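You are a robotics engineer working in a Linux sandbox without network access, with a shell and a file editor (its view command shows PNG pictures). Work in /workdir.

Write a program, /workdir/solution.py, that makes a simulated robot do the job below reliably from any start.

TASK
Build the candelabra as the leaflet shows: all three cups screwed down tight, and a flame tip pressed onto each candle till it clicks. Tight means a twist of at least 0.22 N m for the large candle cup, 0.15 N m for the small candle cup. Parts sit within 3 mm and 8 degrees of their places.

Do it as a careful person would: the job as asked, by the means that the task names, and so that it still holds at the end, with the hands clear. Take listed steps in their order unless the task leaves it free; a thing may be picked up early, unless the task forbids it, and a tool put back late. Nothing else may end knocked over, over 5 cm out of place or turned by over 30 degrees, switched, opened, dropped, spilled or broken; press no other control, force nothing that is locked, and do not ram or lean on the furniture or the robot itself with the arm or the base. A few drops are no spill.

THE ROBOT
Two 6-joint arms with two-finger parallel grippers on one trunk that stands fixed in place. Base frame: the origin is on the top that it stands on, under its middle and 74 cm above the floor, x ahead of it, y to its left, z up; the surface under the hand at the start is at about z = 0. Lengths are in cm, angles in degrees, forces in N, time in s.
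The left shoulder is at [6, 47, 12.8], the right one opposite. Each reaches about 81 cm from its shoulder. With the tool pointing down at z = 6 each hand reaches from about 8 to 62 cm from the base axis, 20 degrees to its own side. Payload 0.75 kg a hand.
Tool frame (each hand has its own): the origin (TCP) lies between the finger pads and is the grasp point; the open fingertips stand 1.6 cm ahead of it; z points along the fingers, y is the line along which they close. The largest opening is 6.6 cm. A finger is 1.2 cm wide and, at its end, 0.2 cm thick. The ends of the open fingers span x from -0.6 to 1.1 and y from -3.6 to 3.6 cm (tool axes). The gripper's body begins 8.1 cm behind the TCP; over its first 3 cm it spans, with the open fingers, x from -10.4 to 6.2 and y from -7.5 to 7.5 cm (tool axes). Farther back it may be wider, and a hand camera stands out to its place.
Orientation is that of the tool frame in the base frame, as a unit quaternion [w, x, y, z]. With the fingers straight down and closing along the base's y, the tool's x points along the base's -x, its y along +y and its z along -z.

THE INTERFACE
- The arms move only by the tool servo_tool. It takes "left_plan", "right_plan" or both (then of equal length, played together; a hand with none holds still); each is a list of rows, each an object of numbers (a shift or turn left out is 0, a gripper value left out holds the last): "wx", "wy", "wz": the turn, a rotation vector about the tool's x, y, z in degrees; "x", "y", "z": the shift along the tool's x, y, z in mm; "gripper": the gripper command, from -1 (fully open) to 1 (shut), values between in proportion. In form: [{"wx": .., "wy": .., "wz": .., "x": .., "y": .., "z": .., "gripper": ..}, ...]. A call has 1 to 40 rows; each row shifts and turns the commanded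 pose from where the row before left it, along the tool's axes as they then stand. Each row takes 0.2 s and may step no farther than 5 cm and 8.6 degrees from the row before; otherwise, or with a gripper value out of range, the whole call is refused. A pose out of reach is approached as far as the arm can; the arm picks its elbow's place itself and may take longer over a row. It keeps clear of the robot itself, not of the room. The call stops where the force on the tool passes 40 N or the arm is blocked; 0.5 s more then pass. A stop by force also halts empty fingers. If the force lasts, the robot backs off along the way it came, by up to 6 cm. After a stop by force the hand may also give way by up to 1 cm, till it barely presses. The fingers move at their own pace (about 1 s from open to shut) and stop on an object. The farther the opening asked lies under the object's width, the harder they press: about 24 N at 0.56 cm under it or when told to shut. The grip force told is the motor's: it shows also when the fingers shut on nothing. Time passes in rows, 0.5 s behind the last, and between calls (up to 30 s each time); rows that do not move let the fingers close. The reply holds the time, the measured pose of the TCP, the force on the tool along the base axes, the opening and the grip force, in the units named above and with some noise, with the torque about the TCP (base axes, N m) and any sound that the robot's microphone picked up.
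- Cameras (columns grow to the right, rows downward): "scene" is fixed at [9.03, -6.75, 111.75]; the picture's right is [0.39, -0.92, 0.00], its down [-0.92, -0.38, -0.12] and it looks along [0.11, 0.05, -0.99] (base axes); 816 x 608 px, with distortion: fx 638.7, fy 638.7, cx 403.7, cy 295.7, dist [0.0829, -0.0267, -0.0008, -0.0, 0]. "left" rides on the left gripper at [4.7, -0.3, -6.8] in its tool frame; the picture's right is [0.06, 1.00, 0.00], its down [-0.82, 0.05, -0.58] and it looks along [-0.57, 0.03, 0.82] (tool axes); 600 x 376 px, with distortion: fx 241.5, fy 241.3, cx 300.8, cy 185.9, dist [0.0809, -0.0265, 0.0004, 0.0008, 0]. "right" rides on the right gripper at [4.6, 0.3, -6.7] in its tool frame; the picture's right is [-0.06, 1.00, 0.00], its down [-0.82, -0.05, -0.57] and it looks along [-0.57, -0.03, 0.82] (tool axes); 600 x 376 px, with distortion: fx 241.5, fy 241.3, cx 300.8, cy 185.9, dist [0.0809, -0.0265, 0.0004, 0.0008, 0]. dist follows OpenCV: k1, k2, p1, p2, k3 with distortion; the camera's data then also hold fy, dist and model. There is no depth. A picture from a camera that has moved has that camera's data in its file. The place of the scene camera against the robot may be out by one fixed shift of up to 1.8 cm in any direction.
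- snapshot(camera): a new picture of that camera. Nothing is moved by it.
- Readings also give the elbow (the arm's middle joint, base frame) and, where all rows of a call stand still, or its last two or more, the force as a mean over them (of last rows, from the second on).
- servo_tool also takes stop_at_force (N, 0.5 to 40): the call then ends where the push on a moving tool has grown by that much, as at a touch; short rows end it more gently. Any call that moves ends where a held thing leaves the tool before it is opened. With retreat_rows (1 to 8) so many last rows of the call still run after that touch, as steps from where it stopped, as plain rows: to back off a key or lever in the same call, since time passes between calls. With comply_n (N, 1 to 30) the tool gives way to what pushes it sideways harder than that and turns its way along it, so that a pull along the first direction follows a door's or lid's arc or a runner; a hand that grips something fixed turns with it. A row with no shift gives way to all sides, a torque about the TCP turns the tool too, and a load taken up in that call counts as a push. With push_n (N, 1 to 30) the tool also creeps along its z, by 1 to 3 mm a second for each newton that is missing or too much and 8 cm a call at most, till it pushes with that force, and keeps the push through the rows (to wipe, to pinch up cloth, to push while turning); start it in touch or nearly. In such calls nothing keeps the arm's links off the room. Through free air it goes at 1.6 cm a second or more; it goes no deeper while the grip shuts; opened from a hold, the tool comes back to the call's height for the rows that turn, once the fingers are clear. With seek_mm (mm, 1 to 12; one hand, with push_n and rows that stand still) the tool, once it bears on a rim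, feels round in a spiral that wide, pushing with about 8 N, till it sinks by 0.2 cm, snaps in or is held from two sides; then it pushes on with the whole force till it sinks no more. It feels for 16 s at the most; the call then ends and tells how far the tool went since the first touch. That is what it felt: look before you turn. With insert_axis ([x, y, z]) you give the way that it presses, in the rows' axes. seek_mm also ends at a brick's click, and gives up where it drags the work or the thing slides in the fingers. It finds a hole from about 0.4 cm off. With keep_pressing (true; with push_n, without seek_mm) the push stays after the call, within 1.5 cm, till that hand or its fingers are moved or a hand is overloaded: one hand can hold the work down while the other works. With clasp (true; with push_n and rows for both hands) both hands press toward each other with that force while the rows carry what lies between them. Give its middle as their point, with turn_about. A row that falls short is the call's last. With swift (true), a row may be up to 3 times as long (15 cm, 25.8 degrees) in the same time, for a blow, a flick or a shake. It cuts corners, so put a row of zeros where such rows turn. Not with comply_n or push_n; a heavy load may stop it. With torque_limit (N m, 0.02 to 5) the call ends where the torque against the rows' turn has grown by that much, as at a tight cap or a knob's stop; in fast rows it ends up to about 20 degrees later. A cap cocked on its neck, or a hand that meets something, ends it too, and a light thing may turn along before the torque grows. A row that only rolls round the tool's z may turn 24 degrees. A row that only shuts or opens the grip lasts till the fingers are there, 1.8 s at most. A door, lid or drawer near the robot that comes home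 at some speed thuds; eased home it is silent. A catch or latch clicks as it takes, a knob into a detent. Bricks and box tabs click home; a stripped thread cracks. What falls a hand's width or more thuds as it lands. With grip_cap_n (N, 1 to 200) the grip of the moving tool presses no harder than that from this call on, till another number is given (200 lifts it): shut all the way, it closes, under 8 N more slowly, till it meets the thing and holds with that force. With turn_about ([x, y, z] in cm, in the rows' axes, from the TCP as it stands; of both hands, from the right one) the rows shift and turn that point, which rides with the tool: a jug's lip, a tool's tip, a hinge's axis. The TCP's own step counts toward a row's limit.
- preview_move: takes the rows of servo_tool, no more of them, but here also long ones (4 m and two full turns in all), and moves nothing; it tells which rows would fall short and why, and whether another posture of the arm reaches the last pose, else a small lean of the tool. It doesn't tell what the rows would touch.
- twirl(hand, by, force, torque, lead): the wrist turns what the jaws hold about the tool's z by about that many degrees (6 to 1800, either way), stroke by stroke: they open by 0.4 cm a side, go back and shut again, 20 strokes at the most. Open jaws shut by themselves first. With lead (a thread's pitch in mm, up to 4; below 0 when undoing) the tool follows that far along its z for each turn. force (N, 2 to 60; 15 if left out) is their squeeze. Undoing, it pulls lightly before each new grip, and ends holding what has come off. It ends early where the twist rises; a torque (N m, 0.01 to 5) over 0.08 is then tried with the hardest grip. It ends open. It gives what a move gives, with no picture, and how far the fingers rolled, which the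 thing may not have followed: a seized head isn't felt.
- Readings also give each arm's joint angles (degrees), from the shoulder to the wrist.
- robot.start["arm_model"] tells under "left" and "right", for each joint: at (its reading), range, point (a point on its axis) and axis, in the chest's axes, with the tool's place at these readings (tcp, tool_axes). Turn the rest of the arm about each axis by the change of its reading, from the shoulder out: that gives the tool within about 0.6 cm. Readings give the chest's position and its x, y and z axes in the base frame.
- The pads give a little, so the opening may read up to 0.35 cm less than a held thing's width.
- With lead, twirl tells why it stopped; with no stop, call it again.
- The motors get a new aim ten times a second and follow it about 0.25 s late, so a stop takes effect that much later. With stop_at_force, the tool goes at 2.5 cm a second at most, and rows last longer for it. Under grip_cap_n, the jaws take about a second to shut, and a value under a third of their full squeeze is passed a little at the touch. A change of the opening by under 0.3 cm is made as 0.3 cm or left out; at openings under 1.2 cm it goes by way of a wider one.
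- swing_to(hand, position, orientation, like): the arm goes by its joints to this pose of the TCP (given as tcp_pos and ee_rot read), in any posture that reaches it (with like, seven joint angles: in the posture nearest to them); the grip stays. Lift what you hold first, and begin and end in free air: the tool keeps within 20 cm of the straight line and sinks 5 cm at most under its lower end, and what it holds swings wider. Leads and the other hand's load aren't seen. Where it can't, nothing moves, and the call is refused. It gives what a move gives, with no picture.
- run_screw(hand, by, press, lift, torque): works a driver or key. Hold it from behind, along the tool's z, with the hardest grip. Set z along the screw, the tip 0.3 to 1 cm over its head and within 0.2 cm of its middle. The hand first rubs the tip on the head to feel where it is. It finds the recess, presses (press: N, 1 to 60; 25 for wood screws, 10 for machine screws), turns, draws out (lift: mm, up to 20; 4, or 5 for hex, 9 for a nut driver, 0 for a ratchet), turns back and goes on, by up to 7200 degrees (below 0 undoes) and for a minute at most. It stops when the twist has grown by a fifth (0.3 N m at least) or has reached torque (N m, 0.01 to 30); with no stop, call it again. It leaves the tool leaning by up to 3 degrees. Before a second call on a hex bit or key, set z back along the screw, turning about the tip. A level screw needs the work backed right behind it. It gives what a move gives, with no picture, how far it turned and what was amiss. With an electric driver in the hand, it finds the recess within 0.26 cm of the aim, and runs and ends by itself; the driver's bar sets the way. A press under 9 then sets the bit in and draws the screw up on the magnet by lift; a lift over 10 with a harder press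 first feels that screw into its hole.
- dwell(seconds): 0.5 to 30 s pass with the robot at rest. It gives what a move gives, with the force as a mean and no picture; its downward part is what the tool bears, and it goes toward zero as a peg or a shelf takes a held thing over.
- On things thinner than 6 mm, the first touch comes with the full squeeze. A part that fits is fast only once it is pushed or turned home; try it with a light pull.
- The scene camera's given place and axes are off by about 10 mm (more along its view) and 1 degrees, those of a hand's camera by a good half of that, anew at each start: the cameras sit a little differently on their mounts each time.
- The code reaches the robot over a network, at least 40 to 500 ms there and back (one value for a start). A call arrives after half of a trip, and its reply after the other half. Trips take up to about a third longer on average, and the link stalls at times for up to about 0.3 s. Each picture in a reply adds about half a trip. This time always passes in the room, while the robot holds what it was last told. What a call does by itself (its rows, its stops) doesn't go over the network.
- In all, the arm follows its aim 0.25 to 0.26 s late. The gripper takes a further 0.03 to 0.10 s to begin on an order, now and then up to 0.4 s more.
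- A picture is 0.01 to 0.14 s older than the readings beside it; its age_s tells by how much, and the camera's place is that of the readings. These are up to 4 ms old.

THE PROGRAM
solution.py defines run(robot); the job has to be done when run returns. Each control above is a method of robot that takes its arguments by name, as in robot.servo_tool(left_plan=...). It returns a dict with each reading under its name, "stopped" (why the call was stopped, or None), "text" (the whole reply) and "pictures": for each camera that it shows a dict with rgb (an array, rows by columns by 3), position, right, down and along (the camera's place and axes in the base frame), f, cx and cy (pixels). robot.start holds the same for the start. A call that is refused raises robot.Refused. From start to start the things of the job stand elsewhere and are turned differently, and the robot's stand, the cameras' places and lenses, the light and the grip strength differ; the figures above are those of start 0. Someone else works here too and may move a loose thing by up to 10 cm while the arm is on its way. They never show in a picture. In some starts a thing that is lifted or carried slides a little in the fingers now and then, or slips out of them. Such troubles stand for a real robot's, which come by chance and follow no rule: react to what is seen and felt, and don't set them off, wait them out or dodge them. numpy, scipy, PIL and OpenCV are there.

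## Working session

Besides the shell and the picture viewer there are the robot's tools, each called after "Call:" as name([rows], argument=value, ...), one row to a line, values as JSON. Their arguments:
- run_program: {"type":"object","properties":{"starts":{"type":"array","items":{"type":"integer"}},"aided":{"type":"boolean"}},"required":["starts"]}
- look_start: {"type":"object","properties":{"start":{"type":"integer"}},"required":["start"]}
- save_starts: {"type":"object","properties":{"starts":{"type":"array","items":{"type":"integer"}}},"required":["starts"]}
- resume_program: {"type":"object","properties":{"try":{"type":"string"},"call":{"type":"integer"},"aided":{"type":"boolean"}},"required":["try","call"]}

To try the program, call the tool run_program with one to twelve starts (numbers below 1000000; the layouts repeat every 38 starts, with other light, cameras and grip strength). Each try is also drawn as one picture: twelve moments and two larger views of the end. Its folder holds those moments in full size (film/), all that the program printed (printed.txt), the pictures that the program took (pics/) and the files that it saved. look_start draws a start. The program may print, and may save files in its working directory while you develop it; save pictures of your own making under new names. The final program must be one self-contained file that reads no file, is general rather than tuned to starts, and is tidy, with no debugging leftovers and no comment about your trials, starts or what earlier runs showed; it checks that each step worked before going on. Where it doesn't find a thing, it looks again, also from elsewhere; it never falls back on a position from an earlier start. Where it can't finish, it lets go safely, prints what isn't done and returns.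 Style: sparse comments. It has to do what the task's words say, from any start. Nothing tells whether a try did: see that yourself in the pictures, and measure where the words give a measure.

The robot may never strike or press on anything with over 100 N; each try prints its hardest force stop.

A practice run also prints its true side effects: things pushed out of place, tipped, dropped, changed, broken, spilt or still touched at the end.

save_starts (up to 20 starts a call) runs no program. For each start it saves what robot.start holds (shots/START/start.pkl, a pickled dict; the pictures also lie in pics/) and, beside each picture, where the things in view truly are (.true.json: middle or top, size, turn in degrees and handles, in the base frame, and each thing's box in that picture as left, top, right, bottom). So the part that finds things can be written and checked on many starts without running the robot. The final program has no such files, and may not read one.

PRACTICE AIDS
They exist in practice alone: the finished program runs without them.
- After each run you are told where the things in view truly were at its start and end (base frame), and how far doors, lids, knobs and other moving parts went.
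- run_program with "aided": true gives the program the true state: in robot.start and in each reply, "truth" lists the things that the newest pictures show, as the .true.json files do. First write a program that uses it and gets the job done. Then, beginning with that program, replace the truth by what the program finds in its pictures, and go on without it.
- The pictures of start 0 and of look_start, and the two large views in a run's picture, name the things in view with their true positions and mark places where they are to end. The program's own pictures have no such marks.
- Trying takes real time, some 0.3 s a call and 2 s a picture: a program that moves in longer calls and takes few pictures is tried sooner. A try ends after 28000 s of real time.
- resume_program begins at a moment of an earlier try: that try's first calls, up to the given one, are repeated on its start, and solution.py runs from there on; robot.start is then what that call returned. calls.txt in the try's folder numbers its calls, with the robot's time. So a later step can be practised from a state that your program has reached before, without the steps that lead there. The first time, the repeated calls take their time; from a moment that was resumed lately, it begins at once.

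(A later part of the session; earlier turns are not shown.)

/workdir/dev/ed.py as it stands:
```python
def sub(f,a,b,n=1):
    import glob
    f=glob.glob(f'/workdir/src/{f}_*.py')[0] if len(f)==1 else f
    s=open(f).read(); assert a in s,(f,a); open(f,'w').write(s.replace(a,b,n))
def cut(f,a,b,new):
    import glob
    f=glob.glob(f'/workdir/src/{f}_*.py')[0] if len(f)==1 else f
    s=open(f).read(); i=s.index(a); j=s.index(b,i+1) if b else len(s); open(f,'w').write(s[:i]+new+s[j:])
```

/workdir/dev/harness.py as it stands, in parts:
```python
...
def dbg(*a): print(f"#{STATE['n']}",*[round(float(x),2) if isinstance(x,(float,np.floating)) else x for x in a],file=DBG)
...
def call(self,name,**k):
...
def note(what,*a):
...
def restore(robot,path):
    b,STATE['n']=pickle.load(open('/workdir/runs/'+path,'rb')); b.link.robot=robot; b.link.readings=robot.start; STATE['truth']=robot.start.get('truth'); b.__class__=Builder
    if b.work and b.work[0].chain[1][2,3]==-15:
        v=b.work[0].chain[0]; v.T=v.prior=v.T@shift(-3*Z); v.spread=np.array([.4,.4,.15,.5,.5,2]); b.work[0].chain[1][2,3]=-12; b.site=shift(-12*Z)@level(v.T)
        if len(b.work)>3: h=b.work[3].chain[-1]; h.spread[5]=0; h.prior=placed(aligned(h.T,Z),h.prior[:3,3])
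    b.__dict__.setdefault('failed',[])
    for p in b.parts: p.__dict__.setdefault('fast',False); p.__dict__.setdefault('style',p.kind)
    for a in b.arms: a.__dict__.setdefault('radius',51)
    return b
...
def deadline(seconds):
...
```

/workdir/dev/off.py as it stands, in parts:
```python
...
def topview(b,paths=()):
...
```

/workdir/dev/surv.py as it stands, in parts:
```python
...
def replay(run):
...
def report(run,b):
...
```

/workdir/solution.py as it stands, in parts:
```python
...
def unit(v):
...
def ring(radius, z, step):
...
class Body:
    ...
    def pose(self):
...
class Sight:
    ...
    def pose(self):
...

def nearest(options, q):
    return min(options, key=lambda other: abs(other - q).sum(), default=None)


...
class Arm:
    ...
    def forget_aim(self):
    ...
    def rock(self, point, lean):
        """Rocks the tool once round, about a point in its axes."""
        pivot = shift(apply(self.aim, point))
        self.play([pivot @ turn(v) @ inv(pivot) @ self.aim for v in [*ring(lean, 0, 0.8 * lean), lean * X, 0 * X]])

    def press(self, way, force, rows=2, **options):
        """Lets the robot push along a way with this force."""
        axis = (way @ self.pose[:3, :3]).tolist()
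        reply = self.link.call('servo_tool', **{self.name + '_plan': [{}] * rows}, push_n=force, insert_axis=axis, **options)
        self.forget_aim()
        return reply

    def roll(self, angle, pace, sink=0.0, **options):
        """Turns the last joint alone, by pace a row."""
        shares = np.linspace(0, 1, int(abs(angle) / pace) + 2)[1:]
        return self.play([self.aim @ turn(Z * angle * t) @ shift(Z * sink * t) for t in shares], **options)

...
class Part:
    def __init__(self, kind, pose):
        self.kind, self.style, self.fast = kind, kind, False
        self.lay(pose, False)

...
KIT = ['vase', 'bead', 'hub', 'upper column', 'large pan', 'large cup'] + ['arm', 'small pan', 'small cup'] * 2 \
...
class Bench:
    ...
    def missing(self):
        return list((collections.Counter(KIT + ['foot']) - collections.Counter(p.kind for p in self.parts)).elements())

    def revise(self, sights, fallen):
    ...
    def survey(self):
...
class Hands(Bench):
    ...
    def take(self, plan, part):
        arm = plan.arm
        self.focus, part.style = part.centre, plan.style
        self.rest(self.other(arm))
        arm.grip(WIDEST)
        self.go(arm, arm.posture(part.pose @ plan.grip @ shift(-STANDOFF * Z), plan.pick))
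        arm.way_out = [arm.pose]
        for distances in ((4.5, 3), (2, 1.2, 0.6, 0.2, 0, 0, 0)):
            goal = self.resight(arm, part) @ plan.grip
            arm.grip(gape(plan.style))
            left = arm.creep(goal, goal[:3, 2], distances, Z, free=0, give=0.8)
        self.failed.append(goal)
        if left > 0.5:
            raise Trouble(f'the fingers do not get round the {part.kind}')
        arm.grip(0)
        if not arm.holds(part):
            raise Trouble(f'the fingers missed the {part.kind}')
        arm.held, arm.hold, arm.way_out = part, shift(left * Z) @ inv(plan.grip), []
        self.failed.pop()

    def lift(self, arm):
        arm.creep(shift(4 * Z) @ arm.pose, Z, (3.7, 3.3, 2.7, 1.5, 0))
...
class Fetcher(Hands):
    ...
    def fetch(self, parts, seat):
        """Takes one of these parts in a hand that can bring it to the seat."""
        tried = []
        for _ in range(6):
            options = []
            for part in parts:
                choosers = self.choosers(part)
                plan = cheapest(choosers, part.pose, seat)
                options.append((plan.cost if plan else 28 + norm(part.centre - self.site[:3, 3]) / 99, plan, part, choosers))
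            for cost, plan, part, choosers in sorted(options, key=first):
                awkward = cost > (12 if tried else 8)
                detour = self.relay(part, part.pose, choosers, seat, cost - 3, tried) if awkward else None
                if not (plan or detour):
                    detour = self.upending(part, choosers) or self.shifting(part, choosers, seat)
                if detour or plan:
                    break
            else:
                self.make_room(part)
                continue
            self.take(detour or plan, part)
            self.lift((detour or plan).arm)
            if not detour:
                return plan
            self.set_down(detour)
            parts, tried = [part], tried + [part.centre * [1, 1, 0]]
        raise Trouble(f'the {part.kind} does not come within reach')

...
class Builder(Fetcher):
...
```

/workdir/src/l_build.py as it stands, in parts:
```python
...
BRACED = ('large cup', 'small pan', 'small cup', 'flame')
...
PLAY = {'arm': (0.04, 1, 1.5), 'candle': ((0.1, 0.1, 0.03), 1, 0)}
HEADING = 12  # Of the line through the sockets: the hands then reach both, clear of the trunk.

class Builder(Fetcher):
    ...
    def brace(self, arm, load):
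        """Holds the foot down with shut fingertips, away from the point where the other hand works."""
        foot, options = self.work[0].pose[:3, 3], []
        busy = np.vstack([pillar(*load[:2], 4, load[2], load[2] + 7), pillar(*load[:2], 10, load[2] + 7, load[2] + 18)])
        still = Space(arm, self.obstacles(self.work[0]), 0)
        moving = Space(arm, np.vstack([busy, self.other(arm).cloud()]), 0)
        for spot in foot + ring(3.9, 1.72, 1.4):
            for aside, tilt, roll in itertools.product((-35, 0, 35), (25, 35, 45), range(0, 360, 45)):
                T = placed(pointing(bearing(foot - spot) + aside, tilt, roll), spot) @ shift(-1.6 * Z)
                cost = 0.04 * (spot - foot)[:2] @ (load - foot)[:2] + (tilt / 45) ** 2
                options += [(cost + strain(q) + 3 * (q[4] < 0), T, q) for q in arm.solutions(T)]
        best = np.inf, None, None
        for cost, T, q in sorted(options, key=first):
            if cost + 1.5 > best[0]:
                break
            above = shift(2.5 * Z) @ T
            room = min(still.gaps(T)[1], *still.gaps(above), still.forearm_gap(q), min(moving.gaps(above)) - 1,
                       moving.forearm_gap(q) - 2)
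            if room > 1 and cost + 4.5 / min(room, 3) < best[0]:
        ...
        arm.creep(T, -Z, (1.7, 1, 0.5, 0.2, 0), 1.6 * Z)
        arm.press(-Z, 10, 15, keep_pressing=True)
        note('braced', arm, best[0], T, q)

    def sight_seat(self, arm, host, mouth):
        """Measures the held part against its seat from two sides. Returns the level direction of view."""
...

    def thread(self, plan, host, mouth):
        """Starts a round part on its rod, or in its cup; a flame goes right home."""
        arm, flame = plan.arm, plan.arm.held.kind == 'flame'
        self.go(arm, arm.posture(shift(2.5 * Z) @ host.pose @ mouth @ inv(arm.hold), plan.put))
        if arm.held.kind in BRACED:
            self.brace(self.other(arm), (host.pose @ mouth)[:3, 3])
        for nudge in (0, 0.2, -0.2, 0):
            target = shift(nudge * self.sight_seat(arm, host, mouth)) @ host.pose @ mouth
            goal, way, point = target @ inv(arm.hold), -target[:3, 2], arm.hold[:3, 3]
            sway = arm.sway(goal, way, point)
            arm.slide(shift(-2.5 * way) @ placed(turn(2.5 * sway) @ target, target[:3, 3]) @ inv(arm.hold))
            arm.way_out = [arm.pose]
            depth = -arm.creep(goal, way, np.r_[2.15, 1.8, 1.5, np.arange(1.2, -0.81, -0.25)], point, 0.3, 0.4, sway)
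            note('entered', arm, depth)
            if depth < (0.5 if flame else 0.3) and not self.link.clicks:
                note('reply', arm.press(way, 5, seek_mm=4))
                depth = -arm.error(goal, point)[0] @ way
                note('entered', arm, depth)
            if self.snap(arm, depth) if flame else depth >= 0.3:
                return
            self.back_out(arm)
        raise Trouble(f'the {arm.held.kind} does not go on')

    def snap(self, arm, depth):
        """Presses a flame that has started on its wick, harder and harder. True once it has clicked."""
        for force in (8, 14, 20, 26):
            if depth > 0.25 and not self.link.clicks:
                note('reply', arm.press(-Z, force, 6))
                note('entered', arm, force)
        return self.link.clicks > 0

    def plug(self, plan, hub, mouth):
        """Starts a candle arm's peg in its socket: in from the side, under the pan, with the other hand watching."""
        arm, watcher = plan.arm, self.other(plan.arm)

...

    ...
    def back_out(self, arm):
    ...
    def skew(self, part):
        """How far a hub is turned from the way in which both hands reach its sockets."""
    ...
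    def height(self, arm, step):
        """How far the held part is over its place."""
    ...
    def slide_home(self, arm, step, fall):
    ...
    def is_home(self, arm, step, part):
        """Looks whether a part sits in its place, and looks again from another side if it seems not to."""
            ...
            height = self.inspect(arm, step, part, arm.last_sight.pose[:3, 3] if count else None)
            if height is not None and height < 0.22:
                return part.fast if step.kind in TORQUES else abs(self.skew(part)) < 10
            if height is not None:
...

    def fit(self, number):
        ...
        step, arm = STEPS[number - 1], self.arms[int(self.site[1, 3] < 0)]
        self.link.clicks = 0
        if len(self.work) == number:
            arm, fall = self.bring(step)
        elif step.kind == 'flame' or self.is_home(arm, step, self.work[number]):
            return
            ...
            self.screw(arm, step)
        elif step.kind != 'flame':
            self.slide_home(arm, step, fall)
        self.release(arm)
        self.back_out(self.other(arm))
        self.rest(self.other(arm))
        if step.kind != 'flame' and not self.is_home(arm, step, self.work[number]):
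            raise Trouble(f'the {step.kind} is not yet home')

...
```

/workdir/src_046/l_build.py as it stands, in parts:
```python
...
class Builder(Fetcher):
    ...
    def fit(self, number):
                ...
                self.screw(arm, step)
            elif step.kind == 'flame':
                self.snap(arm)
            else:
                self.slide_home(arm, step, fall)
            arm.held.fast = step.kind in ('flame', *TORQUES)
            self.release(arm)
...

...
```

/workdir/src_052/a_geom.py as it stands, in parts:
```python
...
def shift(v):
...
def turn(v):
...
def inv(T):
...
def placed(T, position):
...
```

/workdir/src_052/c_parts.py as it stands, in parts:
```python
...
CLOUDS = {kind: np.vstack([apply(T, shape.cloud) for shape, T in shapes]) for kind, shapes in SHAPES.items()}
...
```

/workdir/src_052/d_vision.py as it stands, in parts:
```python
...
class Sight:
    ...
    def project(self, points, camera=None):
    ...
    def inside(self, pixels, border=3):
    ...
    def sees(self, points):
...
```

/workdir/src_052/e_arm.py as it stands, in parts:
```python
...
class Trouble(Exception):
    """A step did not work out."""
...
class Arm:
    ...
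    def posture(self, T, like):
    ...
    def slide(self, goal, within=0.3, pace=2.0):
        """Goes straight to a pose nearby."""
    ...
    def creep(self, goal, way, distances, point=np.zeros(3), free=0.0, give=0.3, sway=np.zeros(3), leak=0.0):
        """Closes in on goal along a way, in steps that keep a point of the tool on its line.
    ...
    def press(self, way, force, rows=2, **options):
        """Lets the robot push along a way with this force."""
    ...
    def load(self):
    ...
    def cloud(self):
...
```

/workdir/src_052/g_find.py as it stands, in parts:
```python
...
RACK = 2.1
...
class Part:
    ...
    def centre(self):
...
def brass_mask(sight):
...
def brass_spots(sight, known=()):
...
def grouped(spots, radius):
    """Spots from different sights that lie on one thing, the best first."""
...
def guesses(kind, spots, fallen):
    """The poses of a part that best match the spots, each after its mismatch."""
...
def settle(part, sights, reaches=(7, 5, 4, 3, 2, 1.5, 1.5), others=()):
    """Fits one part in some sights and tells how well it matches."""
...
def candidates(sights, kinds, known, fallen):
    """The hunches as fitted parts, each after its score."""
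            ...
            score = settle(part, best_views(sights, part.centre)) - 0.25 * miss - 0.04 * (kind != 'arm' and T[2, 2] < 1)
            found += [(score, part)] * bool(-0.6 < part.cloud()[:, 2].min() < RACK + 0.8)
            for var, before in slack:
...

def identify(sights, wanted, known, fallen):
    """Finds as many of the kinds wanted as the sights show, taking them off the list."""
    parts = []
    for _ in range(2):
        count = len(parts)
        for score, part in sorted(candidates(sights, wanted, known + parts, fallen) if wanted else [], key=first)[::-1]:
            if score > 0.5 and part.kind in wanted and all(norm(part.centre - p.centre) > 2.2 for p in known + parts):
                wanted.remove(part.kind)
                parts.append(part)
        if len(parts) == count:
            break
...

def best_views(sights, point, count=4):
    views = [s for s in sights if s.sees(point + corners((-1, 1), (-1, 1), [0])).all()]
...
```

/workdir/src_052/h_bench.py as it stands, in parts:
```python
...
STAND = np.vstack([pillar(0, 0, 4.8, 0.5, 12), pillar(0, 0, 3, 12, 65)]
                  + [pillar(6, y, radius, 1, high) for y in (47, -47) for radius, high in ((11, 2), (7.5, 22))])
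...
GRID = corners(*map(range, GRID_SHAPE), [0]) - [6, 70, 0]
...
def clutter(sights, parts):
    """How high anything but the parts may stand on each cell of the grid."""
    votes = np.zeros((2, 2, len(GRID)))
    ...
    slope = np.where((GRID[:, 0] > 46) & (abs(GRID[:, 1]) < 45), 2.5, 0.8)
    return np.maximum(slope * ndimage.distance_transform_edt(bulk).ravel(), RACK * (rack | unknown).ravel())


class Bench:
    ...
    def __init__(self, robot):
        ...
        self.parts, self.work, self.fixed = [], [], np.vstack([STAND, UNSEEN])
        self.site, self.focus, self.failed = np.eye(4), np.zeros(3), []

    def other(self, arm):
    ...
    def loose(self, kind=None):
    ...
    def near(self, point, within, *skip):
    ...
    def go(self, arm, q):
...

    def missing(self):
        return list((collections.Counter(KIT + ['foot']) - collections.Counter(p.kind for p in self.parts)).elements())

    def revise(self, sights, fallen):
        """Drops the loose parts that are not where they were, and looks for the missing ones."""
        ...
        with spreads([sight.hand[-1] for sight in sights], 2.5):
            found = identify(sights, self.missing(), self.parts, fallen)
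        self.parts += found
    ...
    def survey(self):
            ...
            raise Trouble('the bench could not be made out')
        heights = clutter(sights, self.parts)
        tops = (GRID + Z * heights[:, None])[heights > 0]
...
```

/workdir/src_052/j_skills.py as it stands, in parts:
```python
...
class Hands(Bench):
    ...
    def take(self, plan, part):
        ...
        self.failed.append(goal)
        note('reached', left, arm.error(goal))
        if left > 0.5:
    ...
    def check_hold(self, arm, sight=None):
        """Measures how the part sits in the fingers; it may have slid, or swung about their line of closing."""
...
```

```bash
cd /workdir && python3 - <<'EOF'
import sys; sys.path.insert(0,'dev')
from ed import *
sub('l',"HEADING = 12 ","HEADING = 10 ")
sub('l',"abs(self.skew(part)) < 10","abs(self.skew(part)) < 9")
cut('l',"    def thread(self","    def plug(self",'''    def thread(self, plan, host, mouth):
        """Starts a round part on its rod, in its cup or on its wick."""
        arm, flame = plan.arm, plan.arm.held.kind == 'flame'
        self.go(arm, arm.posture(shift(2.5 * Z) @ host.pose @ mouth @ inv(arm.hold), plan.put))
        if arm.held.kind in BRACED:
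            self.brace(self.other(arm), (host.pose @ mouth)[:3, 3])
        self.link.clicks = 0
        for nudge in (0, 0.2, -0.2, 0):
            target = shift(nudge * self.sight_seat(arm, host, mouth)) @ host.pose @ mouth
            goal, way, point = target @ inv(arm.hold), -target[:3, 2], arm.hold[:3, 3]
            sway = arm.sway(goal, way, point)
            arm.slide(shift(-2.5 * way) @ placed(turn(2.5 * sway) @ target, target[:3, 3]) @ inv(arm.hold))
            arm.way_out = [arm.pose]
            depth = -arm.creep(goal, way, np.r_[2.15, 1.8, 1.5, np.arange(1.2, -0.81, -0.25)], point, 0.3, 0.4, sway)
            note('entered', arm, depth)
            if depth < (0.5 if flame else 0.3) and not self.link.clicks:
                note('reply', arm.press(way, 5, seek_mm=4))
                if flame and not self.link.clicks:
                    self.check_hold(arm)
                depth = (arm.pose @ arm.hold - target)[:3, 3] @ way
                note('entered', arm, depth)
            if depth >= 0.3 or self.link.clicks:
                return
            self.back_out(arm)
        raise Trouble(f'the {arm.held.kind} does not go on')

    def snap(self, arm):
        """Presses a flame down its wick, harder and harder and with a wiggle, till it clicks."""
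        for force, lean in ((8, 1), (12, 2), (16, 3), (22, 3), (26, 1)):
            if not self.link.clicks:
                note('reply', arm.press(-Z, force, wiggle(lean), turn_about=arm.hold[:3, 3].tolist()))
                note('entered', arm, force)

''')
sub('l',"""        self.link.clicks = 0
        if len(self.work) == number:""","""        if len(self.work) == number:""")
sub('l',"        elif step.kind == 'flame' or self.is_home(","        elif self.is_home(")
sub('l',"""        elif step.kind != 'flame':
            self.slide_home(arm, step, fall)
""","""        elif step.kind == 'flame':
            self.snap(arm)
        else:
            self.slide_home(arm, step, fall)
""")
sub('l',"        if step.kind != 'flame' and not self.is_home(","        if not self.is_home(")
sub('l',"""            if height is not None and height < 0.22:
""","""            if height is not None and step.kind == 'flame':
                return self.link.clicks > 0
            if height is not None and height < 0.22:
""")
sub('l',"arm.press(-Z, 10, 15, keep_pressing=True)","arm.press(-Z, 10, [np.eye(4)] * 15, keep_pressing=True)")
EOF
grep -n "def ring" -A6 src/a_geom.py; grep -n "def twist" -A6 src/a_geom.py; grep -n "def turn" -A8 src/a_geom.py; cat /tmp/p0.txt /tmp/p1.txt | sort -n | tail -n +13
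```

```text
55:def twist(T):
56-    return np.r_[T[:3, 3], Rotation.from_matrix(T[:3, :3]).as_rotvec(degrees=True)]
57-
58-
59-def inv(T):
60-    out = np.eye(4)
61-    out[:3, :3] = T[:3, :3].T
45:def turn(v):
46-    T = np.eye(4)
47-    T[:3, :3] = cv2.Rodrigues(np.radians(v, dtype=float))[0]
48-    return T
49-
50-
51-def motion(v):
52-    return shift(v[:3]) @ turn(v[3:])
53-
13 [ 23. -10.] v3 b3 h16 h2 uc1 lp1 lc1 a2 a+3 sp1 sp2 sc1 sc2 c1 c1 c3 f3 f3 f3 31
15 [ 25. -11.] v3 b3 h16 h2 uc1 lp1 lc+1 a2 a+3 sp1 sp2 sc1 sc2 c1 c1 c1 f3 f3 f3 33
```

```bash
cd /workdir && pkill -f dev/t7.py; grep -n "def ring" -A5 src/*.py; python3 - <<'EOF'
import sys; sys.path.insert(0,'dev')
from ed import *
sub('e',"""def nearest(options, q):""",'''def wiggle(lean):
    """Rotation vectors that lean something once round the vertical."""
    return np.vstack([0 * X, ring(lean, 0, 0.8 * lean), lean * X, 0 * X])


def nearest(options, q):''')
sub('e',"for v in [*ring(lean, 0, 0.8 * lean), lean * X, 0 * X]])","for v in wiggle(lean)[1:]])")
cut('e',"    def press(self","    def roll(self",'''    def press(self, way, force, turns, **options):
        """Lets the robot push along a way with this force, through rows that turn the tool by so much in base axes."""
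        axes = self.pose[:3, :3]
        rows = [dict(zip(('wx', 'wy', 'wz'), step)) for step in (turns @ axes).tolist()]
        reply = self.link.call('servo_tool', **{self.name + '_plan': rows}, push_n=force, insert_axis=(way @ axes).tolist(), **options)
        self.forget_aim()
        return reply

''')
sub('l',"arm.press(-Z, 10, [np.eye(4)] * 15, keep_pressing=True)","arm.press(-Z, 10, np.zeros((15, 3)), keep_pressing=True)")
sub('l',"arm.press(way, 5, seek_mm=4)","arm.press(way, 5, np.zeros((2, 3)), seek_mm=4)")
sub('l',"arm.press(-Z, force, wiggle(lean), turn_about","arm.press(-Z, force, np.diff(wiggle(lean), axis=0), turn_about")
# failures
sub('g',"self.kind, self.style, self.fast = kind, kind, False","self.kind, self.style, self.fast, self.misses = kind, kind, False, 0")
sub('j',"""        arm.way_out = [arm.pose]
        for distances in""","""        arm.way_out = [arm.pose]
        self.failed.append(part.pose @ plan.grip)
        part.misses += 1
        for distances in""")
sub('j',"""        self.failed.append(goal)
        note('reached'""","""        note('reached'""")
sub('j',"""        self.failed.pop()
""","""        self.failed.pop()
        part.misses = 0
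""")
sub('k',"""options.append((plan.cost if plan else 28 + norm(part.centre - self.site[:3, 3]) / 99, plan, part, choosers))
            for cost, plan, part, choosers in sorted(options, key=first):
""","""options.append((plan.cost if plan else 28 + norm(part.centre - self.site[:3, 3]) / 99, plan, part, choosers))
            for cost, plan, part, choosers in sorted(options, key=lambda option: (option[2].misses // 2, option[0])):
""")
sub('h',"""        return list((collections.Counter(KIT + ['foot']) - collections.Counter(p.kind for p in self.parts)).elements())
""","""        \"\"\"The kinds that are still to be found. What the fingers missed twice may be something else.\"\"\"
        found = collections.Counter(part.kind for part in self.parts if part.misses < 2 or part in self.work)
        return list((collections.Counter(KIT + ['foot']) - found).elements())
""")
EOF
sed -i "s/p.__dict__.setdefault('fast',False);/p.__dict__.setdefault('fast',False); p.__dict__.setdefault('misses',0);/" dev/harness.py
cat > dev/exp_b.py <<'EOF'
import sys,os; sys.path.insert(0,'/workdir/dev')
import harness,core
from harness import *
def run(robot):
    deadline(1500); STATE.update(dump=('found',))
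    try:
        b=Builder(robot); b.survey(); note('checkpoint',b,'survey')
    except (Exception,Timeout): dbg(traceback.format_exc()); print('crashed')
EOF
cp dev/exp_b.py solution.py
```

```text
src/b_shapes.py:121:def ring(radius, z, step):
src/b_shapes.py-122-    angle = np.linspace(0, 2 * np.pi, max(1, int(np.ceil(2 * np.pi * radius / step))), endpoint=False)
src/b_shapes.py-123-    return np.column_stack([radius * np.cos(angle), radius * np.sin(angle), np.full(len(angle), z)])
src/b_shapes.py-124-
src/b_shapes.py-125-
src/b_shapes.py-126-def thinned(points, cell):
```

Call:
run_program(starts=[208], aided=true)

```text
start 208: the program ran to its end; ended at 114 s after 50 calls; force stops 0; side effects: none; picture: runs/054_start208/film.png
truly, at the start (base frame, cm): candelabra foot middle [28.2, -1.6, 9.9], turned 121.0 degrees; vase column middle [46.0, 10.9, 2.4], turned 178.0 degrees; column bead middle [10.2, -11.8, 1.0], turned -161.0 degrees; arm hub middle [23.5, 30.1, 1.4], turned 133.0 degrees; upper column middle [52.5, -32.0, 2.8], turned 100.0 degrees; large drip pan middle [35.1, -26.0, 2.6], turned -90.0 degrees; candle arm middle [10.2, 28.3, 0.7], turned -51.0 degrees; small drip pan middle [35.1, -34.5, 2.6], turned -90.0 degrees; candle arm middle [35.8, 15.7, 2.7], turned 150.0 degrees; small drip pan middle [35.1, -17.5, 2.6], turned -90.0 degrees; battery candle middle [39.0, -44.3, 3.4], turned -51.0 degrees; battery candle middle [49.5, -38.3, 3.4], turned -158.0 degrees; battery candle middle [14.3, -27.3, 3.4], turned 142.0 degrees; large candle cup middle [17.1, 12.6, 1.7], turned -109.0 degrees; small candle cup middle [18.1, -19.3, 1.7], turned -80.0 degrees; small candle cup middle [21.5, -45.1, 1.7], turned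 165.0 degrees
truly, at the end (base frame, cm): candelabra foot middle [28.2, -1.6, 9.9], turned 121.0 degrees; vase column middle [46.0, 10.9, 2.4], turned 178.0 degrees; column bead middle [10.2, -11.8, 1.0], turned -161.0 degrees; arm hub middle [23.5, 30.1, 1.4], turned 133.0 degrees; upper column middle [52.5, -32.0, 2.8], turned 100.0 degrees; large drip pan middle [35.1, -26.0, 2.6], turned -90.0 degrees; candle arm middle [10.2, 28.3, 0.7], turned -51.0 degrees; small drip pan middle [35.1, -34.5, 2.6], turned -90.0 degrees; candle arm middle [35.8, 15.7, 2.7], turned 150.0 degrees; small drip pan middle [35.1, -17.5, 2.6], turned -90.0 degrees; battery candle middle [39.0, -44.3, 3.4], turned -51.0 degrees; battery candle middle [49.5, -38.3, 3.4], turned -158.0 degrees; battery candle middle [14.3, -27.3, 3.4], turned 142.0 degrees; large candle cup middle [17.1, 12.6, 1.7], turned -109.0 degrees; small candle cup middle [18.1, -19.3, 1.7], turned -80.0 degrees; small candle cup middle [21.5, -45.1, 1.7], turned 165.0 degrees
```

```bash
cd /workdir && cut -c1-900 runs/054_start208/debug.txt; ls runs/054_start208; cat dev/surv.py
```

```text
#49 bundle [np.float64(0.84), np.float64(0.89)]
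#49 FOUND [('hub', array([23.28, 30.11,  1.38]), np.float64(0.0), [([23.5, 30.1, 1.4], 133.0, 0)]), ('flame', array([32.17, 34.35,  3.7 ]), np.float64(0.0), []), ('candle', array([ 49.44, -38.67,   3.36]), np.float64(0.0), [([49.5, -38.3, 3.4], -158.0, 0)]), ('bead', array([ 10.21, -11.75,   1.  ]), np.float64(0.0), [([10.2, -11.8, 1.0], -161.0, 0)]), ('upper column', array([ 52.42, -32.46,   2.8 ]), np.float64(0.0), [([52.5, -32.0, 2.8], 100.0, 0)]), ('flame', array([32.39, 27.33,  3.7 ]), np.float64(0.0), []), ('large cup', array([17.  , 12.51,  1.7 ]), np.float64(0.0), [([17.1, 12.6, 1.7], -109.0, 0)]), ('small cup', array([ 18.04, -19.37,   1.7 ]), np.float64(0.0), [([18.1, -19.3, 1.7], -80.0, 0)]), ('arm', array([ 9.67, 28.19,  0.68]), np.float64(89.99999999999994), [([10.2, 28.3, 0.7], -51.0, 90)]), ('candle', array([ 14.09, -27.39,   3.36]), np.float64(0.0), [([14.3, -27.3, 3.4], 
#49 bundle [np.float64(0.84), np.float64(0.83)]
#49 review flame 0.54 [ 56.29 -19.76   3.72]
#49 FOUND [] missing []
#49 bundle [np.float64(0.85), np.float64(0.84)]
#49 review flame 0.52 [ 56.24 -19.79   3.72]
#49 FOUND [] missing []
#49 SURVEY missing [] [('foot', array([28.03, -1.71,  9.85])), ('arm', array([ 9.81, 28.3 ,  0.68])), ('arm', array([35.57, 15.66,  2.57]))]
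#50 CHECKPOINT survey cpu 49.77 t 114.2 21:01 MB 259
calls.txt
ck_survey.pkl
debug.txt
film
film.png
log.pkl
n0049_found.jpg
pics
printed.txt
solution.py
import sys; sys.path.insert(0,'/workdir/dev')
from core import *
import core,json
core.note=lambda *a:None
class FakeLink:
    def __init__(s,start): s.readings=start; s.entry=None; s.robot=None
    def call(s,name,**k): return {'pictures':{s.entry['cam']:s.entry['pic']}}
def layout(n):
    T={}
    for f in glob.glob(f'/workdir/shots/{n%38}/pics/*.true.json'):
        J=json.load(open(f)); J=J['things'] if isinstance(J,dict) else J
        for t in J:
            if t['name'] in KIND: T[(KIND[t['name']],*np.round(t['centre']))]=np.array(t['centre'])
    return [(k[0],v) for k,v in T.items()]
def replay(run):
    d=pickle.load(open(f'/workdir/runs/{run}/log.pkl','rb'))
    b=Builder(type('R',(),dict(start=d['start']))); link=FakeLink(d['start']); b.link=link
    for a in b.arms: a.link=link; a.travel=lambda q:True
    def tour(k):
        S=[]
        for e in d['log'][:22]:
            link.entry=e; link.readings=e['state']; S.append(b.look(b.arms[e['cam']=='right']))
        b.S=S; return S
    b.tour=tour; b.revise0=b.revise; b.survey(); return b
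def report(run,b):
    T=layout(int(run.split("start")[1])); bad=[]; off=np.median([min((p.centre-c for p in b.parts),key=norm) for k,c in T],0)
    for k,c in T:
        P=[p for p in b.parts if p.kind==k]; p=min(P,key=lambda p:norm(p.centre-c),default=None)
        if p is None or norm(p.centre-c-off)>(1.3 if k=="arm" else .7): bad.append((k,c,p and p.centre))
    print(run,len(T),'missing',b.missing(),bad,flush=True)
if __name__=='__main__':
    for run in sys.argv[1:]:
        t=time.time(); b=replay(run); report(run,b); print('   ',round(time.time()-t),[(p.kind,round(s,2)) for p in b.parts[1:] for s in [settle(p,best_views(b.S,p.centre),(2,1.5),b.near(p.centre,8,p))] if s<.6])
```

```bash
cd /workdir && cat > dev/t8.py <<'EOF'
import sys,glob; sys.path.insert(0,'/workdir/dev')
from plansim import *
out=[]
for f in sorted(glob.glob('/workdir/runs/0[4-5]*/ck_survey.pkl')):
    f=f.split('runs/')[1]; b=load(f); F=b.fixed[len(STAND):]; hi=F[F[:,2]>RACK]; tree=cKDTree(hi[:,:2])
    for p in b.parts:
        R=ring(np.ptp(CLOUDS[p.kind][:,0])/2+3.5,0,1)+p.centre
        out.append((round((tree.query(R[:,:2])[0]<.8).mean(),2),f[:12],p.kind,p.centre.round().tolist()))
for o in sorted(out)[::-1][:12]: print(o)
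b=load('054_start208/ck_survey.pkl'); topview(b); print([(p.kind,p.centre.round(1)) for p in b.loose('flame')])
EOF
python3 dev/t8.py
```

```text
(np.float64(0.52), '054_start208', 'flame', [56.0, -20.0, 4.0])
(np.float64(0.36), '044_start91/', 'arm', [50.0, 1.0, 1.0])
(np.float64(0.32), '044_start89/', 'arm', [51.0, 0.0, 1.0])
(np.float64(0.26), '046_start102', 'arm', [49.0, -4.0, 1.0])
(np.float64(0.24), '049_start120', 'candle', [50.0, -19.0, 3.0])
(np.float64(0.22), '044_start89/', 'small cup', [56.0, -34.0, 2.0])
(np.float64(0.21), '049_start120', 'bead', [50.0, -7.0, 1.0])
(np.float64(0.21), '044_start82/', 'bead', [50.0, -7.0, 1.0])
(np.float64(0.19), '049_start113', 'arm', [48.0, 6.0, 2.0])
(np.float64(0.19), '042_start48/', 'arm', [42.0, 13.0, 1.0])
(np.float64(0.17), '044_start82/', 'candle', [50.0, -19.0, 3.0])
(np.float64(0.15), '049_start114', 'arm', [49.0, 14.0, 1.0])
[('flame', array([32.2, 34.2,  3.7])), ('flame', array([32.4, 27.2,  3.7])), ('flame', array([ 56.2, -19.8,   3.7]))]
```

View /workdir/v/a.png

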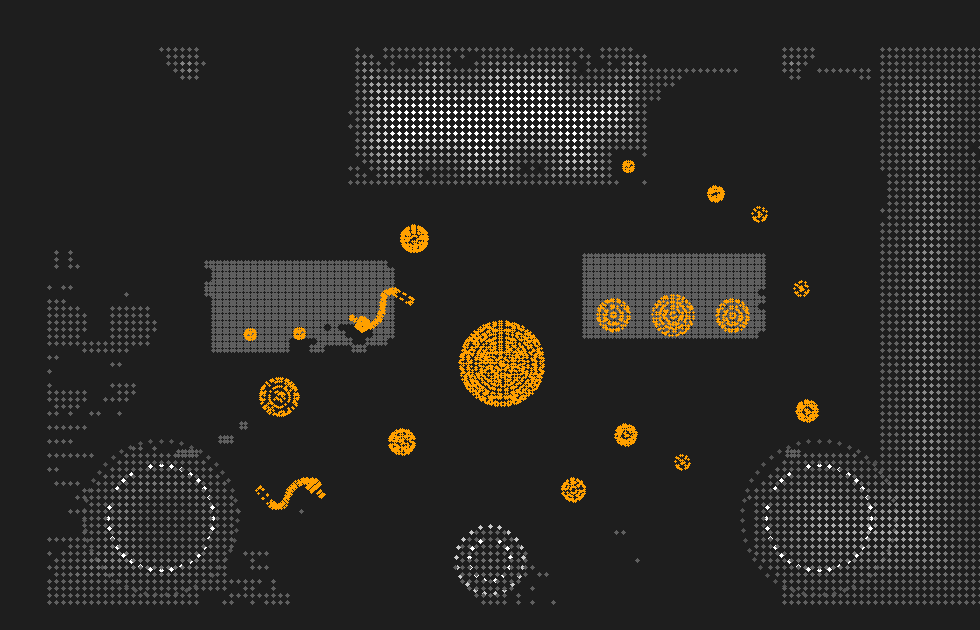

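```bash
cd /workdir && python3 - <<'EOF'
import sys; sys.path.insert(0,'dev')
from ed import *
sub('g',"self.kind, self.style, self.fast, self.misses = kind, kind, False, 0","self.kind, self.style, self.fast = kind, kind, False")
sub('j',"        part.misses += 1\n","")
sub('j',"        part.misses = 0\n","")
sub('k',"(option[2].misses // 2, option[0])","(self.misses(option[2]) // 2, option[0])")
cut('h',"    def missing(self","    def revise(self",'''    def misses(self, part):
        """How often the fingers have come back empty from a part."""
        return sum(norm(part.cloud() - T[:3, 3], axis=1).min() < 1.5 for T in self.failed)

    def missing(self):
        """The kinds that are still to be found. What the fingers missed twice may be something else."""
        found = collections.Counter(part.kind for part in self.parts if part in self.work or self.misses(part) < 2)
        return list((collections.Counter(KIT + ['foot']) - found).elements())

''')
sub('h',"        self.site, self.focus, self.failed = np.eye(4), np.zeros(3), []","        self.site, self.focus, self.failed, self.bulk = np.eye(4), np.zeros(3), [], STAND")
sub('h',"identify(sights, self.missing(), self.parts, fallen)","identify(sights, self.missing(), self.parts, fallen, self.bulk)")
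cut('h',"        heights = clutter(sights, self.parts)",None,'''        self.parts = [part for part in self.parts if not walled(part, clutter(sights, self.parts))]
''')
sub('h','''        self.parts = [part for part in self.parts if not walled(part, clutter(sights, self.parts))]
''','''        for _ in range(2):
            tops = clutter(sights, self.parts)
            self.bulk = np.vstack([STAND, tops[tops[:, 2] > RACK]])
            self.parts = [part for part in self.parts if not walled(part, self.bulk)]
        racks = tops[(tops[:, 2] == RACK) & (abs(tops[:, 0] - 32) < 18) & (abs(tops[:, 1]) < 45)]
        self.fixed = np.vstack([STAND, tops] + [racks + step for step in (X / 2, Y / 2, (X + Y) / 2)])
''')
sub('h','''"""How high anything but the parts may stand on each cell of the grid."""''','''"""The cells of the grid on which something other than the parts may stand, each at that height."""''')
sub('h',"""    return np.maximum(slope * ndimage.distance_transform_edt(bulk).ravel(), RACK * (rack | unknown).ravel())
""","""    heights = np.maximum(slope * ndimage.distance_transform_edt(bulk).ravel(), RACK * (rack | unknown).ravel())
    return (GRID + Z * heights[:, None])[heights > 0]
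""")
cut('g',"def identify(","def best_views(",'''def walled(part, bulk):
    """Whether something bulky stands all round a part, as the leaflet does round its drawings."""
    around = part.centre + ring(np.ptp(CLOUDS[part.kind][:, 0]) / 2 + 3.5, 0, 1)
    return (cKDTree(bulk[:, :2]).query(around[:, :2])[0] < 0.8).mean() > 0.45


def identify(sights, wanted, known, fallen, bulk):
    """Finds as many of the kinds wanted as the sights show, the plainest first, taking them off the list."""
    parts, options = [], None
    for least in (0.62, 0.5, 0.5):
        if options is None and wanted:
            options = sorted(candidates(sights, wanted, known + parts, fallen), key=first)[::-1]
        for score, part in options or []:
            apart = all(norm(part.centre - other.centre) > 2.2 for other in known + parts)
            if score > least and part.kind in wanted and apart and not walled(part, bulk):
                wanted.remove(part.kind)
                parts.append(part)
                options = None
    return parts


''')
EOF
sed -i "s/ p.__dict__.setdefault('misses',0);//; s/    b.__dict__.setdefault('failed',\[\])/    b.__dict__.setdefault('failed',[]); b.__dict__.setdefault('bulk',b.fixed[b.fixed[:,2]>RACK])/" dev/harness.py
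cat > dev/t9.py <<'EOF'
import sys; sys.path.insert(0,'/workdir/dev')
from surv import *
for run in sys.argv[1:]:
    t=time.time(); b=replay(run); report(run,b); print('   ',round(time.time()-t),[p.centre.round(1) for p in b.loose('flame')],[(p.kind,round(s,2)) for p in b.parts[1:] for s in [settle(p,best_views(b.S,p.centre),(2,1.5),b.near(p.centre,8,p))] if s<.6])
EOF
(python3 dev/t9.py 054_start208 051_start76 > /tmp/a1.txt 2>&1 & python3 dev/t9.py 049_start120 049_start113 > /tmp/a2.txt 2>&1; wait); cat /tmp/a1.txt /tmp/a2.txt
```

```text
054_start208 16 missing ['flame'] []
    51 [array([32.2, 34.2,  3.7]), array([32.4, 27.2,  3.7])] []
051_start76 16 missing [] []
    53 [array([34.3, 12.7,  3.7]), array([34.3, 26.8,  3.7]), array([34.3, 19.7,  3.7])] []
049_start120 16 missing [] []
    47 [array([28. , 25.5,  3.7]), array([27.7, 18.4,  3.7]), array([28.3, 32.5,  3.7])] []
049_start113 16 missing ['arm'] [('arm', array([47.5,  7.1,  1.5]), array([24.57, 26.9 ,  0.68]))]
    89 [array([33.1,  6.1,  3.7]), array([33.2, 13.2,  3.7]), array([33.4, 20.2,  3.7])] []
```

```bash
cd /workdir && grep -a "review\|FOUND" runs/049_start113/debug.txt | head -8 | sed 's/array//g; s/np.float64//g' | cut -c1-1700; cat > dev/t10.py <<'EOF'
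import sys; sys.path.insert(0,'/workdir/dev')
from surv import *
c0=core.candidates
def c(*a):
    r=c0(*a); print('cand',a[1][:4],[(p.kind,round(s,2),p.centre.round(1)) for s,p in sorted(r,key=first)[::-1] if p.centre[0]>44 and abs(p.centre[1]-7)<5][:4]); return r
core.candidates=c
core.note=lambda w,*a: print(w,*a) if w=='review' and a[1]<.55 else None
b=replay(sys.argv[1]); report(sys.argv[1],b)
EOF
python3 dev/t10.py 049_start113
```

```text
#49 FOUND [('flame', ([33.33,  6.04,  3.7 ]), (0.0), [([33.0, 20.6, 3.7], -90.0, 0)]), ('bead', ([ 26.08, -44.87,   1.  ]), (0.0), [([26.6, -44.4, 1.0], 168.0, 0)]), ('large cup', ([53.73, 15.12,  1.7 ]), (0.0), [([53.2, 15.8, 1.7], 165.0, 0)]), ('flame', ([33.57, 13.14,  3.7 ]), (0.0), [([33.0, 20.6, 3.7], -90.0, 0)]), ('vase', ([9.45, 1.9 , 2.4 ]), (0.0), [([9.2, 2.2, 2.4], 151.0, 0)]), ('upper column', ([ 19.54, -11.12,   2.8 ]), (0.0), [([19.4, -10.8, 2.8], 23.0, 0)]), ('large pan', ([ 37.62, -31.99,   2.56]), (0.0), [([37.8, -31.2, 2.6], -91.0, 0)]), ('flame', ([33.65, 20.22,  3.7 ]), (0.0), [([33.0, 20.6, 3.7], -90.0, 0)]), ('candle', ([ 48.15, -15.24,   3.36]), (0.0), [([47.9, -14.4, 3.4], -108.0, 0)]), ('small pan', ([ 37.28, -40.52,   2.56]), (0.0), [([37.6, -39.7, 2.6], -91.0, 0)]), ('candle', ([  9.61, -27.35,   3.36]), (0.0), [([9.9, -27.2, 3.4], 170.0, 0)]), ('candle', ([49.5 , -6.07,  3.36]), (0.0), [([49.0, -5.2, 3.4], -103.0, 0)]), ('hub', ([11.87, -8.32,  1.38]), (0.0), [([11.9, -8.4, 1.4], 19.0, 0)]), ('small cup', ([ 28.89, -22.33,   1.7 ]), (0.0), [([28.8, -21.8, 1.7], -177.0, 0)]), ('small cup', ([ 23.68, -60.4 ,   1.7 ]), (0.0), [([24.5, -60.0, 1.7], -138.0, 0)]), ('small pan', ([ 38.06, -23.46,   2.56]), (0.0), [([38.0, -22.7, 2.6], -91.0, 0)])] missing ['arm', 'arm']
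#49 FOUND [('arm', ([24.67, 26.89,  0.93]), (74.14783357213433), [([24.3, 27.3, 0.7], -106.0, 90)])] missing ['arm']
#49 FOUND [('arm', ([48.  ,  6.35,  1.52]), (28.499999999999986), [([24.3, 27.3, 0.7], -106.0, 90)])] missing []
#877 FOUND [('small pan', ([ 37.6 , -23.83,   2.56]), (0.0), [([37.6, -23.1, 2.6], -92.0, 0)])] missing []
#885 FOUND [('small pan', ([ 37.53, -23.79,   2.56]), (0.0), [([37.6, -23.1, 2.6], -92.0, 0)])] missing []
cand ['vase', 'bead', 'hub', 'upper column'] [('candle', np.float64(0.31), array([54.8,  5.2,  3.4])), ('candle', np.float64(0.07), array([55.9,  7.4,  3.4]))]
cand ['arm', 'arm', 'small pan', 'small cup'] []
cand ['arm', 'arm'] []
cand ['arm', 'arm'] []
cand ['arm'] []
cand ['arm'] []
049_start113 16 missing ['arm'] [('arm', array([47.5,  7.1,  1.5]), array([24.57, 26.9 ,  0.68]))]
```

```bash
cd /workdir && cat > dev/t10.py <<'EOF'
import sys; sys.path.insert(0,'/workdir/dev')
from surv import *
b=replay(sys.argv[1]); P=np.array([47.5,7.1,1.5])
spots=[s for v in b.S for s in brass_spots(v,b.parts)]
G=[g for g in grouped(spots,3.2) if norm(g[0].place-P)<7]
ims=[]
for g in G:
    print([(s.place.round(1),round(s.area,1),round(s.worth*100,2),s.clipped,round(s.far)) for s in g])
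    gs=sorted(guesses('arm',g[:4],False),key=first)[:3]
    for m,T in gs:
        p=Part('arm',T); sc=settle(p,best_views(b.S,p.centre)); print('  ',round(m,2),round(sc,2),p.centre.round(1),p.cloud()[:,2].min().round(2),p.pose[2,:3].round(2))
for v in [v for v in b.S if v.inside(v.project(P[None]),5)[0] and v.sees(P[None])[0]]:
    u=v.project(P[None])[0].astype(int); m=brass_mask(v); im=v.rgb[...,::-1].copy(); im2=im.copy(); im2[m]=(0,0,255)
    crop=lambda im:cv2.resize(cv2.getRectSubPix(im,(90,90),(float(u[0]),float(u[1]))),None,fx=3,fy=3,interpolation=cv2.INTER_CUBIC)
    ims.append(np.vstack([crop(im),crop(im2)]))
cv2.imwrite('/workdir/v/a.png',np.hstack(ims[:7]))
EOF
python3 dev/t10.py 049_start113
```

```text
[(array([47.3,  6.6,  2. ]), np.float64(7.9), np.float64(6.0), np.False_, 36), (array([46.9,  6.7,  2. ]), np.float64(8.1), np.float64(5.94), np.False_, 37), (array([46.9,  5.9,  2. ]), np.float64(9.5), np.float64(4.26), np.False_, 43), (array([47.4,  6. ,  2. ]), np.float64(8.8), np.float64(3.35), np.False_, 44), (array([46.6,  7. ,  2. ]), np.float64(7.6), np.float64(3.33), np.False_, 45), (array([46.8,  5.4,  2. ]), np.float64(7.2), np.float64(3.02), np.False_, 50), (array([46.8,  6.8,  2. ]), np.float64(7.7), np.float64(1.3), np.True_, 42), (array([46.4,  6. ,  2. ]), np.float64(5.4), np.float64(1.3), np.True_, 41), (array([45.4,  5.3,  2. ]), np.float64(2.5), np.float64(1.04), np.True_, 36), (array([45.7,  5.8,  2. ]), np.float64(4.2), np.float64(0.63), np.True_, 50)]
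   0.33 0.77 [47.9  6.4  1.2] -0.3 [-0.48  0.01  0.88]
   0.34 0.76 [47.9  6.4  1.2] -0.31 [-0.48  0.01  0.88]
   0.34 0.75 [47.9  6.4  1.2] -0.3 [-0.48  0.01  0.88]
```

View /workdir/v/a.png

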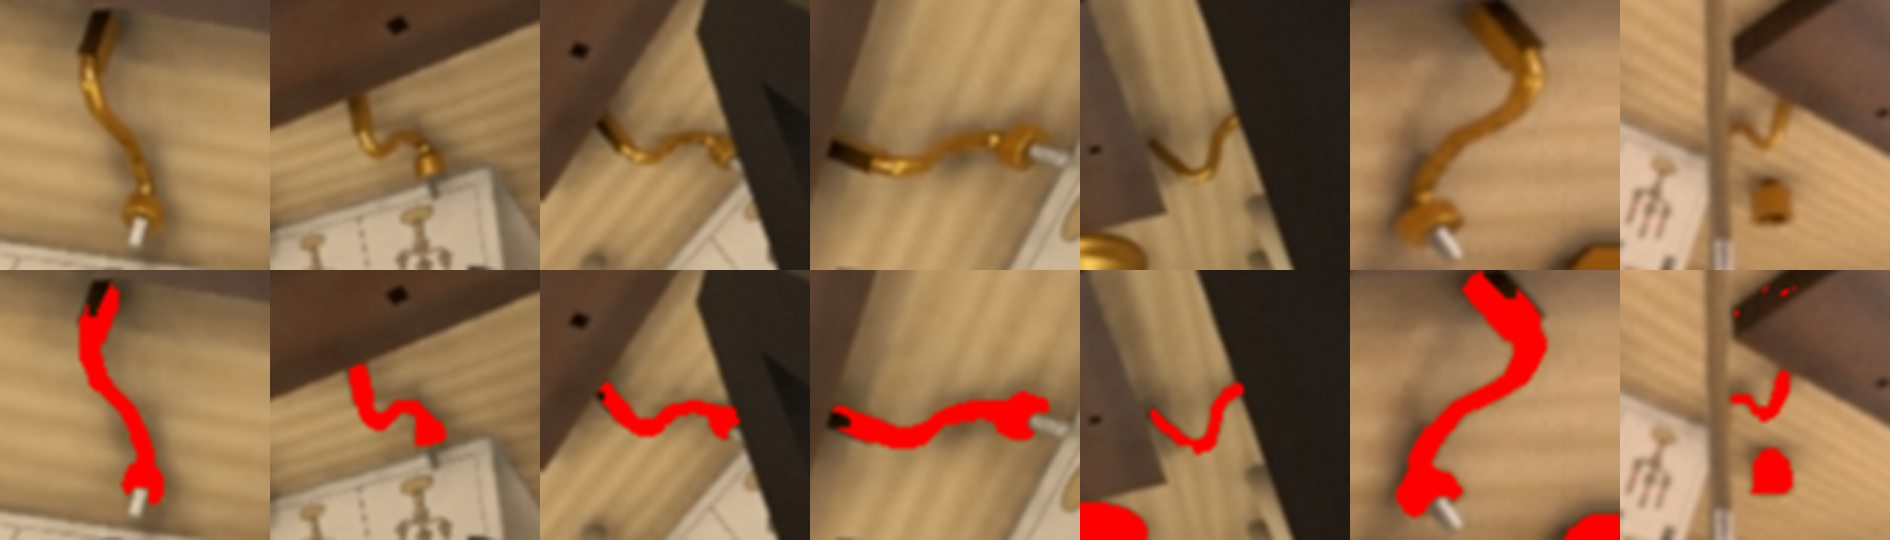

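```bash
cd /workdir && python3 - <<'EOF'
import sys; sys.path.insert(0,'dev')
from ed import *
sub('g',"bool(-0.6 < part.cloud()[:, 2].min() < RACK + 0.8)","bool(-0.6 - 0.8 * (kind == 'arm') < part.cloud()[:, 2].min() < RACK + 0.8)")
EOF
(python3 dev/t9.py 049_start113 049_start109 > /tmp/a1.txt 2>&1 & python3 dev/t9.py 044_start91 049_start114 > /tmp/a2.txt 2>&1; wait); cat /tmp/a1.txt /tmp/a2.txt
```

```text
049_start113 16 missing [] []
    57 [array([33.1,  6.1,  3.7]), array([33.3, 13.2,  3.7]), array([33.4, 20.2,  3.7])] []
049_start109 16 missing [] []
    52 [array([36.5, 28.7,  3.7]), array([37.5, 21.7,  3.7]), array([38.6, 14.8,  3.7])] [('candle', np.float64(0.58))]
044_start91 16 missing [] []
    46 [array([33.4, 16.6,  3.7]), array([33.2, 30.6,  3.7]), array([33.3, 23.6,  3.7])] []
049_start114 16 missing [] []
    49 [array([34.3, 12.7,  3.7]), array([34.3, 26.8,  3.7]), array([34.2, 19.7,  3.7])] [('candle', np.float64(0.56)), ('candle', np.float64(0.57))]
```

```bash
cd /workdir && cat > dev/whole2.py <<'EOF'
import sys,os; sys.path.insert(0,'/workdir/dev')
import harness
from harness import *
N=int(os.getcwd().split('start')[-1].split('/')[0]); done=set(); seat0=Builder.sight_seat
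def seat(self,arm,host,mouth):
    r=seat0(self,arm,host,mouth); n=len(self.work)
    if arm.held.kind=='flame' and n not in done and n>16:
        done.add(n); tilt={17:5,18:9}[n]*(1 if N%2 else -1); axis=Y if N%4<2 else unit(np.cross(Y,arm.hold[:3,2]))
        p=shift(arm.hold[:3,3]); arm.hold=p@turn(axis*tilt)@inv(p)@arm.hold; dbg('INJECT',tilt,axis)
    return r
Builder.sight_seat=seat
def run(robot):
    harness.STATE.update(creep=('arm','flame','candle'),dump=('found','gauge_flame')); harness.deadline(3600)
    try: harness.run(robot)
    except (Exception,harness.Timeout): harness.dbg(harness.traceback.format_exc()); print('crashed')
EOF
cp dev/whole2.py solution.py; python3 -m pyflakes src/l_build.py 2>/dev/null | grep -v undefined | head
```

```text
(no output)
```

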